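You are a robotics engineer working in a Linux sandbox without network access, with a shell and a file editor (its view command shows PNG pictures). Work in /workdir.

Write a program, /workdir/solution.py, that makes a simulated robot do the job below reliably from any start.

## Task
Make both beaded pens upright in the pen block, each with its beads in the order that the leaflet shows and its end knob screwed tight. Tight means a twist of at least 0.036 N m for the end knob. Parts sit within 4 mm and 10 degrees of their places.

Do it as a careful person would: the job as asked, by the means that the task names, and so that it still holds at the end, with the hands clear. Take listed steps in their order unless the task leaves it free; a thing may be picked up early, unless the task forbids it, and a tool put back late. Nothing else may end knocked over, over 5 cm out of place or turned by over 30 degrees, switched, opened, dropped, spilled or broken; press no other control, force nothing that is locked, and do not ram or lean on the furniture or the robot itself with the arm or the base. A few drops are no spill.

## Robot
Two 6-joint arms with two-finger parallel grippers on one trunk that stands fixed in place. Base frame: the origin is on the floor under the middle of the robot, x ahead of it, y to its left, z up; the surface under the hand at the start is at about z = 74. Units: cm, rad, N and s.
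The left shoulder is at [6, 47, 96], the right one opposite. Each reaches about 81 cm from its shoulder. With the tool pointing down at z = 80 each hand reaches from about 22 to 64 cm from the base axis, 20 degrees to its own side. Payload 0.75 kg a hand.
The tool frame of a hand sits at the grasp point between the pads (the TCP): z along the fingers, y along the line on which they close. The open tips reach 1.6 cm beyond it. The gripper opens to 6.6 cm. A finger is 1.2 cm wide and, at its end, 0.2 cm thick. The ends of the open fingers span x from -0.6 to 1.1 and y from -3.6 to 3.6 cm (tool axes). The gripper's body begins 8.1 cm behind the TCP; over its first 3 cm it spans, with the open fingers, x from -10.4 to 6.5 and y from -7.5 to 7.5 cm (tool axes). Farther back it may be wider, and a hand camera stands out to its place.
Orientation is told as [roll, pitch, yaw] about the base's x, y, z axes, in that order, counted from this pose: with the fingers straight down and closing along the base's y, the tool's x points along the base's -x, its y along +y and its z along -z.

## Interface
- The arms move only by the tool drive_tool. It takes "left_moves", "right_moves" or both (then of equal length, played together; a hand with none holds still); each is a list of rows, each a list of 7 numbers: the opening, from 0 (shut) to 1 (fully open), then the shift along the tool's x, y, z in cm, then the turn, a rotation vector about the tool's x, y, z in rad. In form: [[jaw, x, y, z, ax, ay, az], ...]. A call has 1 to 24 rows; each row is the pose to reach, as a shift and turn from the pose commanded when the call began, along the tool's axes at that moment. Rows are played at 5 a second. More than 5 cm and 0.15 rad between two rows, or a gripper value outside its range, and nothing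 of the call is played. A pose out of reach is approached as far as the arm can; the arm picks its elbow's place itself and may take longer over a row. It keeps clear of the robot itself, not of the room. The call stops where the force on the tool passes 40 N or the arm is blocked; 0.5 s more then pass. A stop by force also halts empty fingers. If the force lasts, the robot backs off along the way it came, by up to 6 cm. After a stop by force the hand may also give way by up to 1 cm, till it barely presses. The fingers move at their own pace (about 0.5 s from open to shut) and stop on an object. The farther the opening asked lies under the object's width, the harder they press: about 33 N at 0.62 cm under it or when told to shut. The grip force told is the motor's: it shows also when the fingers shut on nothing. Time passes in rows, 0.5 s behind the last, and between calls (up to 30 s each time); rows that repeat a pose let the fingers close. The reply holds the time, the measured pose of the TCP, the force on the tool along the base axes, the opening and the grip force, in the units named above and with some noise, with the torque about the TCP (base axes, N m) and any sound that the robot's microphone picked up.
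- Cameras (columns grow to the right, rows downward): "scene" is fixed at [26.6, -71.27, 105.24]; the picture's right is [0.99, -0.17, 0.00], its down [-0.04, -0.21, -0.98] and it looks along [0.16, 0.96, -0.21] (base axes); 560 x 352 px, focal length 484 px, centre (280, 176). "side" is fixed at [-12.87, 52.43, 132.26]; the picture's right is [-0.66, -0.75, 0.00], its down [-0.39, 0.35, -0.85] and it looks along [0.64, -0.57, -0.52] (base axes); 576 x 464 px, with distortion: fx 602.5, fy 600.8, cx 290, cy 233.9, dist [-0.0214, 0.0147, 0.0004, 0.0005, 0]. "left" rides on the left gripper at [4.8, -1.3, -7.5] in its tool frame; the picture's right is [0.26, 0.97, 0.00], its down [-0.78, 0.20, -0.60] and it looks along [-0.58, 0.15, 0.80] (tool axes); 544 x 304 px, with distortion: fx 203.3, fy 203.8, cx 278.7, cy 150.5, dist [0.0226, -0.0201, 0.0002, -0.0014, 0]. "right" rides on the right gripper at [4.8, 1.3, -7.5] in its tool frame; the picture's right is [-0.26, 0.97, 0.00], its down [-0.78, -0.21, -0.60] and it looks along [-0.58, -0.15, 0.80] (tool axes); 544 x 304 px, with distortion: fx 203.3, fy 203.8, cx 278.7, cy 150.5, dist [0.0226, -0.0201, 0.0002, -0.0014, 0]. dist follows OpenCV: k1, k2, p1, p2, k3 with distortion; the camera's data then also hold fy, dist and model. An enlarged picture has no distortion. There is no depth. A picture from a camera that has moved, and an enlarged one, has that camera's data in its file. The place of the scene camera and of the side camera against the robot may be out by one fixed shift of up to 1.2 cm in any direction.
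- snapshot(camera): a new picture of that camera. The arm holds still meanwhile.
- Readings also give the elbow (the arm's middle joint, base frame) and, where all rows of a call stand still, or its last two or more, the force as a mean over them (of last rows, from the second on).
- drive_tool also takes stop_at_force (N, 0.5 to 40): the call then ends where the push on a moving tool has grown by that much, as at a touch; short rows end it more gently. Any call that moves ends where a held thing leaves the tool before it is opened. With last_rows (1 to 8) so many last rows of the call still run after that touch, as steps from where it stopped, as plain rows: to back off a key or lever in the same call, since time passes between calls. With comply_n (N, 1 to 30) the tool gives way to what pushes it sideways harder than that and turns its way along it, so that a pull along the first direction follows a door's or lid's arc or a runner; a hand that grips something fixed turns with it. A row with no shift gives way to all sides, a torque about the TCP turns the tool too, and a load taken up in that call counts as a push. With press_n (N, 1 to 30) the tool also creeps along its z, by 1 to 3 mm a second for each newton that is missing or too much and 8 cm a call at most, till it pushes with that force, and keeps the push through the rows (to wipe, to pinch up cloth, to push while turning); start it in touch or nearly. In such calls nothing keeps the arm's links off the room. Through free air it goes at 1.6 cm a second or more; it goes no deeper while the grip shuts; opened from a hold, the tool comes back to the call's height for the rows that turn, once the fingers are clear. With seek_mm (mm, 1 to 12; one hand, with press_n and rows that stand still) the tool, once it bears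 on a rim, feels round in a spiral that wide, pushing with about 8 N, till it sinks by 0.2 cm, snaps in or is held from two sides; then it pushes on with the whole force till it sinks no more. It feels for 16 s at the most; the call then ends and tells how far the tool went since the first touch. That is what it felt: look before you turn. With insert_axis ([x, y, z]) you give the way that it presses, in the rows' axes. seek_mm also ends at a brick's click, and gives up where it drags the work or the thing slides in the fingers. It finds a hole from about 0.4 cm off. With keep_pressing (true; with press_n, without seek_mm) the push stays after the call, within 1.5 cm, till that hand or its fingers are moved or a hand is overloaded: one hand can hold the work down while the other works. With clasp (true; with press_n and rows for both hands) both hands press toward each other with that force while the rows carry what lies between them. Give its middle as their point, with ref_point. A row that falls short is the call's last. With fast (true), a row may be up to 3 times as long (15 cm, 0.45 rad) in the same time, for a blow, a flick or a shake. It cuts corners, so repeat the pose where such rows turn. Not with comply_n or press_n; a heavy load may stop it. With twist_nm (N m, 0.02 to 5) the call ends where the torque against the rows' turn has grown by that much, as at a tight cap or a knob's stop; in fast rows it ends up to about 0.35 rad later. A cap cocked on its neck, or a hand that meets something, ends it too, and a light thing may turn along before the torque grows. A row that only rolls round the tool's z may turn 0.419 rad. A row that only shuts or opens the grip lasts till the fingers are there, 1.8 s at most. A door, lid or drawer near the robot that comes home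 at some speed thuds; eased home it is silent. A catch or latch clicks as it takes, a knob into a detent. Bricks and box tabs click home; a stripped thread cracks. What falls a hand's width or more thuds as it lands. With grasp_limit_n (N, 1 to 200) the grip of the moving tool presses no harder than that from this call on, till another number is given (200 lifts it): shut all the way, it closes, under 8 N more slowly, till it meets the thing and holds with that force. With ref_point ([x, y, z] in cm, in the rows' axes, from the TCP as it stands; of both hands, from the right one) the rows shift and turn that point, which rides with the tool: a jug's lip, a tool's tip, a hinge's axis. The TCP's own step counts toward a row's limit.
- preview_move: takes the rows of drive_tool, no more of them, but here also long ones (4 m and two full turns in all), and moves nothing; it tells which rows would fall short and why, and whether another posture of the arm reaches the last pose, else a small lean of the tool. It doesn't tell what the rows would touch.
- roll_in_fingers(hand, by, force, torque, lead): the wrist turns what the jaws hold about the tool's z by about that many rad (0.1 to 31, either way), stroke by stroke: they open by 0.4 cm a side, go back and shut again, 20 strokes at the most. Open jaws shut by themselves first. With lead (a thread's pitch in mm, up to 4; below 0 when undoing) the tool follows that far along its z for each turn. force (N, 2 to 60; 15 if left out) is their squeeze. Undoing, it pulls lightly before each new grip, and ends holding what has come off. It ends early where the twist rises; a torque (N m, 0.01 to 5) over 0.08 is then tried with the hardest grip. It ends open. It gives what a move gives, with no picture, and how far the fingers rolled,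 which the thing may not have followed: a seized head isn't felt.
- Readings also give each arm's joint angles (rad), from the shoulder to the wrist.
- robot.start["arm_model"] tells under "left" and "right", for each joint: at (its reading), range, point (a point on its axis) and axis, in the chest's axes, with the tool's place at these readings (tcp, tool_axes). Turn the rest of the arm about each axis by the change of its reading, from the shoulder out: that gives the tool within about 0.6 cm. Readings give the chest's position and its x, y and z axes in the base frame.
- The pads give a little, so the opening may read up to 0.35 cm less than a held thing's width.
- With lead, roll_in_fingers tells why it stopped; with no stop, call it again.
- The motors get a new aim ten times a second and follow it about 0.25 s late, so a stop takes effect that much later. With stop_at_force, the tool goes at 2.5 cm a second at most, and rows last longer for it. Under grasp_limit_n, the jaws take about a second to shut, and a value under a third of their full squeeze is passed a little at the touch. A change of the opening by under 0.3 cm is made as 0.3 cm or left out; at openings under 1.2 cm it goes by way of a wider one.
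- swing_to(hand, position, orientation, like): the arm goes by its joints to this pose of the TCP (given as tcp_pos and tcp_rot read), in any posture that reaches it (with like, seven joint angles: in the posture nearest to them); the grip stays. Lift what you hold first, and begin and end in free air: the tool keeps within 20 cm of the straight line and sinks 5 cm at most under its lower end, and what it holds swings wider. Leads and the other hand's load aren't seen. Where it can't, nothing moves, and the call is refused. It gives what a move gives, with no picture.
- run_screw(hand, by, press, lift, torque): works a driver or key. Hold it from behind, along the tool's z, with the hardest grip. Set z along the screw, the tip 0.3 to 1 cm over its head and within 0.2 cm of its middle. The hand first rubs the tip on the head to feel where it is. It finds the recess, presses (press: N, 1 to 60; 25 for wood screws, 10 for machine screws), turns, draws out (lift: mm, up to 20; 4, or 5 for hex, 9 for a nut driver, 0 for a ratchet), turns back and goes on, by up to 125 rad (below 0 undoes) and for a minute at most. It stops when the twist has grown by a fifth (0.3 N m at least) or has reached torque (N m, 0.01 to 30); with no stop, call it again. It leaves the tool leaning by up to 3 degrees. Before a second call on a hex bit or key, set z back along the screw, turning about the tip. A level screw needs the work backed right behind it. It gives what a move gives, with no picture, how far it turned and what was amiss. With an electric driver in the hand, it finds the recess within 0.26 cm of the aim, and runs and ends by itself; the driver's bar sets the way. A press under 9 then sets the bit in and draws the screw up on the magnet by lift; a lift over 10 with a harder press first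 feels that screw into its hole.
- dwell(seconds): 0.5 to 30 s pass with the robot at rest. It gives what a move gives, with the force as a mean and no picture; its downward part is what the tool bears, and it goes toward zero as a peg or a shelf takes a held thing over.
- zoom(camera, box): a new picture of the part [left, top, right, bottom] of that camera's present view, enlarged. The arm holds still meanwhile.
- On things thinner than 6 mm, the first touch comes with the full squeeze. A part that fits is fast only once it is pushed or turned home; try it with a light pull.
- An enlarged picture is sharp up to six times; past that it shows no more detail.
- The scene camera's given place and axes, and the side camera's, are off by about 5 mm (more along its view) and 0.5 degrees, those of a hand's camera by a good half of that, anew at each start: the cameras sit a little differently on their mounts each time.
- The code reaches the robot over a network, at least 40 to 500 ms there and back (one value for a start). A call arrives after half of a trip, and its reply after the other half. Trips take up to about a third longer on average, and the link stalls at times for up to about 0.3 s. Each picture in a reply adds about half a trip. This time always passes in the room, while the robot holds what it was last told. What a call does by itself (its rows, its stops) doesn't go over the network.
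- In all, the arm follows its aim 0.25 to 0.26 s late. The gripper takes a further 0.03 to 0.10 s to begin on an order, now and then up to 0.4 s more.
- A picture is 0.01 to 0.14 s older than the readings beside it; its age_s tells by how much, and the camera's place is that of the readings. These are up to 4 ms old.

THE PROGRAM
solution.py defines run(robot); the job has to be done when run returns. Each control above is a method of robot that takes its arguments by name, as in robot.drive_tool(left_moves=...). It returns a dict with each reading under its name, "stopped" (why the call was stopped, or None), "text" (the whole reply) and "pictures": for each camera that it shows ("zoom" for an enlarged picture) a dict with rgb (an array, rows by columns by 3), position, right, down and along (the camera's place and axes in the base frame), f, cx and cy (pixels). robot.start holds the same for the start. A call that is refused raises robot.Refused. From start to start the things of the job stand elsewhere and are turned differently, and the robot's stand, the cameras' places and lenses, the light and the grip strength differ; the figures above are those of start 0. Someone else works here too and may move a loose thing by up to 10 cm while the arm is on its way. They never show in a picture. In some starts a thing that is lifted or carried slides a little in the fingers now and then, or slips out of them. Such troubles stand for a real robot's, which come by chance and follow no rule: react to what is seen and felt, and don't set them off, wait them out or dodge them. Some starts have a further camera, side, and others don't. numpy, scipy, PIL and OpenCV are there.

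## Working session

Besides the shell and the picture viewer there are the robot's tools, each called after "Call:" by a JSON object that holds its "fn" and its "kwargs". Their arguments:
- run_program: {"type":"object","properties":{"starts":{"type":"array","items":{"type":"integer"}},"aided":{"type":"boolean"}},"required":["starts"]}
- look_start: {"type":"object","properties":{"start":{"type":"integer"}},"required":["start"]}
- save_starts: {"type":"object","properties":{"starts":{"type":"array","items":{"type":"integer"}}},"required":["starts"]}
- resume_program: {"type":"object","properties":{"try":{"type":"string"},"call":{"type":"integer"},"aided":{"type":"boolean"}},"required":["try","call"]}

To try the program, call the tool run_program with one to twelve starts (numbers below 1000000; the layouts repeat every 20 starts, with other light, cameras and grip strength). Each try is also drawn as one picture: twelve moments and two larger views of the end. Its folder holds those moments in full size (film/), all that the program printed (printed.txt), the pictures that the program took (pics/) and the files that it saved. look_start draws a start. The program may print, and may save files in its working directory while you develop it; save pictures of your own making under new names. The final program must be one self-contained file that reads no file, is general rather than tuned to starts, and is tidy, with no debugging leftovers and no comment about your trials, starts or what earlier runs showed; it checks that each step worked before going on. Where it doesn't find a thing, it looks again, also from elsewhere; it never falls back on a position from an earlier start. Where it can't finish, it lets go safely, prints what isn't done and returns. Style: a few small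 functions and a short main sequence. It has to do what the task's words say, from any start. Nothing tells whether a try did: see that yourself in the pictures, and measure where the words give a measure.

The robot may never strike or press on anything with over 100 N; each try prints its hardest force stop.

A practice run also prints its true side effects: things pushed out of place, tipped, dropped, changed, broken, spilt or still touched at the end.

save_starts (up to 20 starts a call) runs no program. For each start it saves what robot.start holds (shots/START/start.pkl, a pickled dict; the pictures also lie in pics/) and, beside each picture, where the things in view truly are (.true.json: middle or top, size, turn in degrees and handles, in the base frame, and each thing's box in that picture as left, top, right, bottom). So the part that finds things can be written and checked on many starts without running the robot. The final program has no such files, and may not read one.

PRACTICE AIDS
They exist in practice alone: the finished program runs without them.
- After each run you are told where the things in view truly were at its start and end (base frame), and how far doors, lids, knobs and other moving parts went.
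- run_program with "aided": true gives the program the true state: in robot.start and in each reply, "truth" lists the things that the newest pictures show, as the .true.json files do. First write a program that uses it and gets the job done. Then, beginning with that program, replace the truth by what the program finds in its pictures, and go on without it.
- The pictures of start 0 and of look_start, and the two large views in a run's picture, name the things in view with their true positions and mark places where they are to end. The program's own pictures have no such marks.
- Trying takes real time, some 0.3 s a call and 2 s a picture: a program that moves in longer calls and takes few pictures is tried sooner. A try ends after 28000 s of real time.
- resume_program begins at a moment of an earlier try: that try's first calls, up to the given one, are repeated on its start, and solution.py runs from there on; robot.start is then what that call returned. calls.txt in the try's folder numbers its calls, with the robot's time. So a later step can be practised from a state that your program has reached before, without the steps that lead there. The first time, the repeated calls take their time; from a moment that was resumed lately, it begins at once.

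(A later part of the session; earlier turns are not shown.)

```bash
cd /workdir; ls; ls dev; wc -l dev/core.py dev/vis.py dev/map.py dev/plan.py dev/act.py dev/log.py; cat dev/mk.sh; cat dev/core.py
```

```text
__pycache__
bak
dev
pics
runs
shots
solution.py
start0
v
_e.py
_v.py
act.py
an1.py
an10.py
an2.py
an3.py
an4.py
an5.py
an6.py
an7.py
an8.py
an9.py
b.py
core.py
core_old.py
dry.py
e1.py
e10.py
e11.py
e12.py
e13.py
e14.py
e2.py
e3.py
e4.py
e5.py
e6.py
e7.py
e8.py
e9.py
ed.py
fit.py
har.py
k.py
lib0.py
log.py
map.py
mk.sh
off.py
outs.py
plan.py
py
sfm.py
shape.py
sheet.py
t2.py
t3.py
t4.py
t_cal.py
tiles.py
vis.py
x1.py
x_fric.py
x_noise.py
x_prev.py
x_servo.py
x_trace.py
  441 dev/core.py
  138 dev/vis.py
  128 dev/map.py
  298 dev/plan.py
  634 dev/act.py
  127 dev/log.py
 1766 total
#!/bin/bash
# dev/mk.sh ["python lines appended"]: builds solution.py with the harness
cd /workdir/dev; cat core.py vis.py map.py plan.py act.py log.py $EXTRA > ../solution.py; echo -e "$1" >> ../solution.py
"""Builds two beaded pens upright in the pen block."""
import itertools

import cv2
import numpy as np
from numpy.linalg import norm
from scipy.spatial.transform import Rotation

UP = np.array([0.0, 0.0, 1.0])


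class Trouble(Exception):
    """A step did not work."""


class Stopped(Trouble):
    """The robot ended a move early."""


# ---------------------------------------------------------------- geometry

def unit(v):
    return v / norm(v, axis=-1, keepdims=True)


def turn(vector):
    return Rotation.from_rotvec(vector).as_matrix()


def turn_of(matrix):
    return Rotation.from_matrix(matrix).as_rotvec()


def about(axis, angle):
    """The turn about x, y or z (0, 1, 2) by one angle or by many."""
    i, j = (axis + 1) % 3, (axis + 2) % 3
    c, s, m = np.cos(angle), np.sin(angle), np.zeros(np.shape(angle) + (3, 3))
    m[..., axis, axis], m[..., i, i], m[..., j, j], m[..., j, i], m[..., i, j] = 1, c, c, s, -s
    return m


def righting(direction):
    """The least turn that makes a direction point up."""
    axis = np.cross(direction, UP) + [1e-9, 0, 0]
    return turn(unit(axis) * np.arccos(np.clip(direction[..., 2:], -1, 1)))


def bearing(v):
    return np.arctan2(v[..., 1], v[..., 0])


def wrap(a):
    return (a + np.pi) % (2 * np.pi) - np.pi


def lattice(*axes):
    """All combinations of some values, one to a row."""
    return np.stack(np.meshgrid(*axes, indexing='ij'), -1).reshape(-1, len(axes))


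def attitude(heading, lean):
    """Tool axes with the fingers leaning from straight down toward a heading."""
    return about(2, heading) @ about(1, np.pi - lean)


def crossing(origins, rays):
    """The point nearest to some rays."""
    across = np.eye(3) - rays[:, :, None] * rays[:, None, :]
    return np.linalg.solve(across.sum(0) + 1e-9 * np.eye(3), np.einsum('nij,nj->i', across, origins))


# ---------------------------------------------------------------- one arm

class Arm:
    """An arm that is steered by the true pose of its tool.

    Its errors are 6 joint offsets, the base's tilt (2) and shift (3), the camera's turn (3) and
    shift (3) on its mount, and the sag of three joints under gravity.
    """
    ERROR_SIZE = np.array([.015, .01, .01, .05, .05, .05] + [.005] * 2 + [.3] * 3
                          + [.004] * 3 + [.3] * 3 + [.002] * 3)
    PLAY = np.array([.0025, .014, .005, .003, .003, .002])     # half of each joint's dead band, rad

    def __init__(self, robot, name, pair):
        self.robot, self.name, self.pair, self.side = robot, name, pair, 1 if name == 'left' else -1
        model = robot.start['arm_model'][name]
        self.signs = np.array([-self.side, 1, 1, -self.side, 1, -self.side])
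        points, chest = np.array(model['point']), np.array(robot.start['chest position'])
        self.shoulder = points[1] + chest
        self.links = norm(np.diff([points[1], points[3], points[5], model['tcp']], axis=0), axis=1)
        upper = points[3] - points[1]
        self.crank = np.arctan2(norm(upper[:2]), upper[2]) - model['at'][1]
        self.limits = np.delete(model['range'], 2, 0)
        self.errors = np.zeros(len(self.ERROR_SIZE))
        self.q = np.delete(model['at'], 2) * self.signs
        self.aim = self.q.copy()
        self.sag = np.zeros(6)
        self.opening = 6.6
        self.reply = robot.start
        self.held, self.hold = None, None       # the thing in the hand; its centre and axes in the tool's frame
        place, axes = self.read_pose(self.q)
        self.picture = robot.start['pictures'][name]
        self.mount = np.array([4.82, -1.275 * self.side, -7.46]), axes.T @ camera_axes(self.picture)
        self.camera_shift = self.picture['position'] - place - axes @ self.mount[0]

    def elbow(self, q):
        return self.shoulder + self.links[0] * (about(2, q[..., 0]) @ about(1, q[..., 1] + self.crank))[..., 2]

    def read_pose(self, q):
        """The tool's place and axes as the robot reads them at joint angles q."""
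        fore = about(2, q[..., 0]) @ about(1, q[..., 1] + q[..., 2])
        axes = fore @ about(2, q[..., 3]) @ about(1, q[..., 4]) @ about(2, q[..., 5])
        return self.elbow(q) + self.links[1] * fore[..., 2] + self.links[2] * axes[..., 2], axes

    def read_joints(self, place, axes):
        """The inverse of read_pose, with a straight elbow where the arm is too short."""
        upper, fore, hand = self.links
        wrist = place - hand * axes[..., 2] - self.shoulder
        far = np.clip(norm(wrist, axis=-1), 15, upper + fore - 1e-6)
        bend = np.arccos((far ** 2 - upper ** 2 - fore ** 2) / (2 * upper * fore))
        pitch = np.arccos(unit(wrist)[..., 2]) - np.arcsin(fore * np.sin(bend) / far)
        rest = about(1, -pitch - bend) @ about(2, -bearing(wrist)) @ axes
        return np.stack([bearing(wrist), pitch - self.crank, bend + self.crank, bearing(rest[..., 2]),
                         np.arccos(np.clip(rest[..., 2, 2], -1, 1)), np.arctan2(rest[..., 2, 1], -rest[..., 2, 0])], -1)

    def offsets(self, q, errors):
        fore, roll, bend = q[..., 1] + q[..., 2], q[..., 3], q[..., 4]
        tool = np.sin(fore) * np.cos(bend) + np.cos(fore) * np.sin(bend) * np.cos(roll)
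        wrist = np.cos(fore) * np.sin(bend) + np.sin(fore) * np.cos(bend) * np.cos(roll)
        loads = np.stack([np.sin(q[..., 1] + self.crank) + .6 * np.sin(fore) + .15 * tool, np.sin(fore) + .25 * tool, wrist], -1)
        return errors[:6] + (loads * errors[17:]) @ np.eye(6)[[1, 2, 4]]

    def pose(self, q=None, errors=None):
        """The tool's true place and axes."""
        q, errors = self.q if q is None else q, self.errors if errors is None else errors
        place, axes = self.read_pose(q + self.offsets(q, errors))
        tilt = about(0, errors[6]) @ about(1, errors[7])
        return self.shoulder + errors[8:11] + (place - self.shoulder) @ tilt.T, tilt @ axes

    def camera_pose(self, q, errors=None):
        errors = self.errors if errors is None else errors
        place, axes = self.pose(q, errors)
        return place + axes @ (self.mount[0] + errors[14:17]), axes @ turn(errors[11:14]) @ self.mount[1]

    def joints_for(self, place, axes):
        """The joint readings at which the tool truly has a pose, or many; NaN where there are none."""
        tilt = about(0, self.errors[6]) @ about(1, self.errors[7])
        true = self.read_joints(self.shoulder + (place - self.shoulder - self.errors[8:11]) @ tilt, tilt.T @ axes)
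        q = wrap(true - self.offsets(true, self.errors))
        good = (self.leeway(q) > .03) & (np.minimum(q, true)[..., 2] > self.crank + .15) & (np.minimum(q, true)[..., 4] > .12)
        return np.where(good[..., None], q, np.nan)

    def reach(self, place, axes):
        q = self.joints_for(place, axes)
        if np.isnan(q).any():
            raise Trouble(f'the {self.name} arm cannot reach {place.round(1)}')
        return q

    def leeway(self, q):
        return np.minimum(q - self.limits[:, 0], self.limits[:, 1] - q).min(-1)

    def strain(self, q):
        """How awkward postures are: near a joint's end, or with the elbow or the wrist nearly straight."""
        return .02 / self.leeway(q) ** 2 + .1 / (q[..., 2] - self.crank) ** 2 + .1 / q[..., 4] ** 2

    def note(self, reply):
        """Takes the joint angles from a reply, refined by the finer reading of the tool's place."""
        self.reply = reply
        q = np.delete(reply[self.name + '_joint angles'], 2) * self.signs
        place = self.read_pose(q)[0]
        slope = (self.read_pose(q + 1e-4 * np.eye(6))[0] - place).T / 1e-4
        miss = reply[self.name + '_tcp_pos'] - place
        self.q = q + slope.T @ np.linalg.solve(slope @ slope.T + 100 * np.eye(3), miss)

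    @property
    def width(self):
        return self.reply[self.name + '_width']

    def play(self, aims, **options):
        """Sends joint aims as rows, in as many calls as it takes."""
        aims = list(aims)
        while aims:
            place, axes = self.read_pose(self.aim)
            rows = []
            while aims and len(rows) < 24 and not (rows and norm(rows[-1][4:]) > 2.7):
                self.aim = aims.pop(0)
                goal, goal_axes = self.read_pose(self.aim)
                rows.append([round(float(v), 5) for v in (self.opening / 6.6, *axes.T @ (goal - place), *turn_of(axes.T @ goal_axes))])
            reply = self.robot.drive_tool(**{self.name + '_moves': rows}, **options)
            for arm in self.pair:
                arm.note(reply)
            if self.reply['stopped']:
                self.aim = self.q.copy()
                raise Stopped(f'the {self.name} arm stopped: {self.reply["stopped"]}')

    def steps(self, start, end, pace):
        """Joint aims from start to end, at most pace cm apart at the tool."""
        places, axes = self.read_pose(np.linspace(start, end, 9))
        shift = norm(np.diff(places, axis=0), axis=1).max()
        angle = norm(turn_of(axes[:-1].transpose(0, 2, 1) @ axes[1:]), axis=1).max()
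        count = max(8 * shift / pace, 8 * angle / .13, np.abs(end - start).max() / .2, 1)
        return list(np.linspace(start, end, int(np.ceil(count)) + 1)[1:])

    def follow(self, path, rest=1, pace=4.0, touching=False, **options):
        """Moves through a list of joint readings, leading the joints by their friction and their sag."""
        aims, before = [self.aim], self.q
        for last, q in zip([self.q, *path], path):
            aims += self.steps(aims[-1], q - self.sag + self.PLAY * np.clip((q - last) / .0018, -1, 1) ** 3, pace)
        self.play(aims[1:] + aims[-1:] * rest, **options)
        if not touching and rest:
            lag, moved = self.q - self.aim, self.q - (before if len(path) < 2 else path[-2])
            stuck = np.clip(self.sag, lag - self.PLAY, lag + self.PLAY)
            self.sag += .5 * (np.where(np.abs(moved) > .002, lag + np.sign(moved) * self.PLAY, stuck) - self.sag)

    def line(self, start, end, spacing=1.0):
        """The joint readings along a straight line between two poses."""
        swing = turn_of(start[1].T @ end[1])
        count = int(max(norm(end[0] - start[0]) / spacing, norm(swing) / .08)) + 1
        t = np.arange(1, count + 1)[:, None] / count
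        return self.joints_for(start[0] + t * (end[0] - start[0]), start[1] @ turn(t * swing))

    def glide(self, place, axes=None, pace=1.0, **options):
        """Moves the tool along a straight line, by pace cm a row."""
        start = self.pose()
        path = self.line(start, (place, start[1] if axes is None else axes), pace)
        if not np.abs(np.diff([self.q, *path], axis=0)).max() < .7:
            raise Trouble(f'the {self.name} arm cannot reach {place.round(1)}')
        self.follow(path, **options)

    def shift(self, way, rest=1):
        """Shifts the commanded pose without turning it, which the joints follow most smoothly."""
        place, axes = self.read_pose(self.aim)
        self.play([self.read_joints(place + way, axes)] * (1 + rest))

    def miss(self, point, goal):
        """The way from a point of the tool to a goal."""
        place, axes = self.pose()
        return goal - place - axes @ point

    def bearing_down(self):
        """The force with which the tool rests on something, from the shoulder's torque less its friction."""
        place, axes = self.pose()
        lever = (place - self.links[2] * axes[:, 2] - self.shoulder) / 100
        torque = np.cross(lever, self.reply[self.name + '_ft_force']) + self.reply[self.name + '_moment']
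        return (-torque @ about(2, self.q[0])[:, 1] - 1.8) / norm((place - self.shoulder)[:2] / 100)

    def sink(self, point, goal, force=3.5):
        """Lowers a point of the tool to a goal in short steps, each of which makes up for the last one's miss.

        Tells whether it got there without meeting a force.
        """
        for _ in range(24):
            miss = self.miss(point, goal)
            if miss[2] > -.12:
                return True
            if self.bearing_down() > force:
                break
            self.shift(np.clip(miss * [.7, .7, .5], [-.4, -.4, -.6], [.4, .4, -.18]))
        return False

    def grip(self, opening, force=200):
        self.opening = opening
        self.play([self.aim], grasp_limit_n=force)

    def roll(self, angle, pace=.4, **options):
        """Turns the last joint alone to some reading; tells whether a rising twist ended that early."""
        angles = np.linspace(self.aim[5], angle, int(abs(angle - self.aim[5]) / pace) + 2)
        try:
            self.play([np.append(self.aim[:5], a) for a in angles[1:]], **options)
        except Stopped:
            if 'torque grew' not in self.reply['stopped']:
                raise
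            return True
        return False

    def take(self, thing):
        place, axes = self.pose()
        self.held, self.hold = thing, (axes.T @ (thing.centre - place), axes.T @ thing.axes)

    def carried(self, q=None):
        """The centre and the axes of the thing in the hand."""
        place, axes = self.pose(q)
        return place + axes @ self.hold[0], axes @ self.hold[1]

    def release(self, opening):
        self.held.centre, self.held.axes = self.carried()
        self.held = None
        self.grip(opening)

    def look(self, point=None, radius=None):
        """A picture from the hand's camera: all of it, or enlarged on a ball around a point."""
        if point is None:
            picture = self.robot.snapshot(camera=self.name)['pictures'][self.name]
        else:
            whole = View(self, self.picture, self.q)
            height, width = whole.rgb.shape[:2]
            ball = whole.project(point + radius * np.vstack([whole.axes.T[:2], -whole.axes.T[:2]]))
            half = max(np.ptp(ball[:, 1]), np.ptp(ball[:, 0]) * height / width, height / 6) / 2
            half = np.array([width / height, 1]) * min(half, height / 2.2)
            middle = np.clip(ball.mean(0), half, [width, height] - half)
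            box = [int(round(v)) for v in (*middle - half, *middle + half)]
            picture = self.robot.zoom(camera=self.name, box=box)['pictures']['zoom']
        axes = camera_axes(picture) @ self.mount[1].T
        q = self.read_joints(picture['position'] - self.camera_shift - axes @ self.mount[0], axes)
        return View(self, picture, q if np.abs(q - self.q).max() < .05 else self.q)


# ---------------------------------------------------------------- pictures

def camera_axes(picture):
    u, _, v = np.linalg.svd(np.array([picture['right'], picture['down'], picture['along']]).T)
    return u @ v


class View:
    """A picture from a hand's camera, with the camera's true place and axes."""

    def __init__(self, arm, picture, q):
        self.arm, self.q, self.rgb, self.width = arm, q, picture['rgb'], arm.width
        self.f = picture['f']
        self.matrix = np.array([[self.f, 0, picture['cx'] - .5], [0, picture.get('fy', self.f), picture['cy'] - .5], [0, 0, 1]])
        self.dist = np.array(picture.get('dist', np.zeros(5)), float)
        self.cache = {}
        self.update()

    def update(self):
        self.place, self.axes = self.arm.camera_pose(self.q)

    def project(self, points):
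        local = (np.reshape(points, (-1, 3)) - self.place) @ self.axes
        flat = local[:, :2] / np.maximum(local[:, 2:], 1e-3)
        r2 = np.minimum((flat ** 2).sum(1, keepdims=True), 3.0)
        k1, k2, p1, p2 = self.dist[:4]
        bent = flat * (1 + k1 * r2 + k2 * r2 ** 2 + 2 * np.clip(flat, -2, 2) @ [[p2], [p1]]) + r2 * [p2, p1]
        return bent * np.diag(self.matrix)[:2] + self.matrix[:2, 2]

    def flat(self, pixels):
        return cv2.undistortPoints(np.reshape(pixels, (-1, 1, 2)).astype(float), self.matrix, self.dist)[:, 0]

    def rays(self, pixels):
        flat = self.flat(pixels)
        return unit(np.c_[flat, np.ones(len(flat))] @ self.axes.T)

    def at_height(self, pixels, z):
        rays = self.rays(pixels)
        return self.place + rays * ((z - self.place[2]) / rays[:, 2:])

    def layers(self, colour, step):
        """Log brightness of red, green and blue, and likeness to a colour, blurred to suit a step."""
        key = colour, round(2 * np.log2(step))
        if key not in self.cache:
            like = likeness(self.rgb, colour) if colour in COLOURS else np.zeros(self.rgb.shape[:2], np.float32)
            stack = np.dstack([np.log(self.rgb.astype(np.float32) + 10), like])
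            self.cache[key] = cv2.GaussianBlur(stack, (0, 0), .55 * 2 ** (key[1] / 2))
        return self.cache[key]


# ---------------------------------------------------------------- calibration

def landmarks(view):
    """SIFT points of a picture, away from the black fingers."""
    bright = cv2.morphologyEx((view.rgb.max(2) > 75).astype(np.uint8), cv2.MORPH_CLOSE, np.ones((9, 9)))
    sift = cv2.SIFT_create(1200, contrastThreshold=.02, enable_precise_upscale=True)
    points, marks = sift.detectAndCompute(cv2.cvtColor(view.rgb, cv2.COLOR_RGB2GRAY), cv2.erode(bright, np.ones((7, 7))))
    return view.flat([p.pt for p in points]), np.sqrt(marks / marks.sum(1, keepdims=True))


def matches(a, b):
    likeness = a @ b.T
    best = likeness.argmax(1)
    gaps = np.sqrt(2.00001 - 2 * np.partition(likeness, -2, axis=1)[:, -2:])
    good = np.flatnonzero((likeness.argmax(0)[best] == np.arange(len(a))) & (gaps[:, 1] < .75 * gaps[:, 0]))
    return good, best[good]


def tracks(views, flats, pairs, slack):
    """Chains the matches that agree with the cameras' poses; gives 3D points and their sightings."""
    rays = [unit(np.c_[f, np.ones(len(f))] @ v.axes.T) for v, f in zip(views, flats)]
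    groups = {}
    for (i, j), (a, b) in pairs.items():
        good = np.abs(np.cross(rays[i][a], rays[j][b]) @ unit(views[i].place - views[j].place)) < slack
        for m, n in zip(a[good], b[good]):
            one, two = groups.get((i, m), {i: m}), groups.get((j, n), {j: n})
            if one is not two and not one.keys() & two.keys():
                one.update(two)
                groups.update({key: one for key in one.items()})
    points, sightings = [], []
    for group in {id(g): g for g in groups.values() if len(g) > 2}.values():
        origins, seen = np.array([views[i].place for i in group]), np.array([rays[i][m] for i, m in group.items()])
        point = crossing(origins, seen)
        if np.median(norm(unit(point - origins) - seen, axis=1)) < slack and 8 < norm(point - origins, axis=1).min() < 120:
            sightings += [(i, len(points), *flats[i][m]) for i, m in group.items()]
            points.append(point)
    return np.array(points), np.array(sightings)


def adjust(arms, views, points, sightings, scales):
    """Bundle adjustment of the arms' errors and the points; gives the misses in pixels."""
    which, point = sightings[:, :2].T.astype(int)
    size, f = len(Arm.ERROR_SIZE), views[0].f
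    prior = np.tile(Arm.ERROR_SIZE, len(arms)) ** -2.0
    for scale in scales:
        slopes = np.zeros((len(views), 6, size * len(arms)))
        for view, slope in zip(views, slopes):
            for k in range(size):
                place, axes = view.arm.camera_pose(view.q, view.arm.errors + 1e-5 * np.eye(size)[k])
                spin = axes @ view.axes.T
                slope[:, arms.index(view.arm) * size + k] = np.r_[spin[2, 1], spin[0, 2], spin[1, 0], place - view.place] / 1e-5
        axes, offset = np.array([v.axes for v in views])[which], points[point] - np.array([v.place for v in views])[which]
        local = np.einsum('nji,nj->ni', axes, offset)
        depth = np.maximum(local[:, 2:], 1)
        miss = (local[:, :2] / depth - sightings[:, 2:]) * f
        weight = 2 / np.sqrt(1 + (miss ** 2).sum(1, keepdims=True) / scale ** 2)
        by_point = (axes[:, :, :2] - axes[:, :, 2:] * (local[:, :2] / depth)[:, None]).transpose(0, 2, 1) * (f * weight / depth)[..., None]
        by_error = np.concatenate([np.cross(by_point, offset[:, None]), -by_point], 2) @ slopes[which]
        own, mixed, pull = np.zeros((len(points), 3, 3)) + 1e-3 * np.eye(3), np.zeros((len(points), 3, len(prior))), np.zeros((len(points), 3))
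        np.add.at(own, point, by_point.transpose(0, 2, 1) @ by_point)
        np.add.at(mixed, point, by_point.transpose(0, 2, 1) @ by_error)
        np.add.at(pull, point, np.einsum('nij,ni->nj', by_point, miss * weight))
        own = np.linalg.inv(own)
        flat, shared = by_error.reshape(-1, len(prior)), (own @ mixed).reshape(-1, len(prior))
        step = -np.linalg.solve(flat.T @ flat + np.diag(prior) - mixed.reshape(-1, len(prior)).T @ shared,
                                flat.T @ (miss * weight).ravel() + prior * np.concatenate([a.errors for a in arms]) - shared.T @ pull.ravel())
        points -= np.einsum('nij,nj->ni', own, pull + mixed @ step)
        for arm, change in zip(arms, step.reshape(len(arms), -1)):
            arm.errors = arm.errors + change
        for view in views:
            view.update()
    return norm(miss, axis=1)


def calibrate(arms, views):
    """Finds the arms' errors from pictures of the same things taken in many postures."""
    flats, marks = zip(*map(landmarks, views))
    pairs = {(i, j): matches(marks[i], marks[j]) for i, j in itertools.combinations(range(len(views)), 2)}
    for slack, scales in ((.1, np.geomspace(10, 1, 8)), (.012, np.geomspace(2, .5, 5)), (.005, [.5] * 4)):
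        points, sightings = tracks(views, flats, pairs, slack)
        misses = adjust(arms, views, points, sightings, scales)
    if len(points) < 100 or np.median(misses) > 1:
        raise Trouble('the pictures do not agree on where the hands are')
    return points
```

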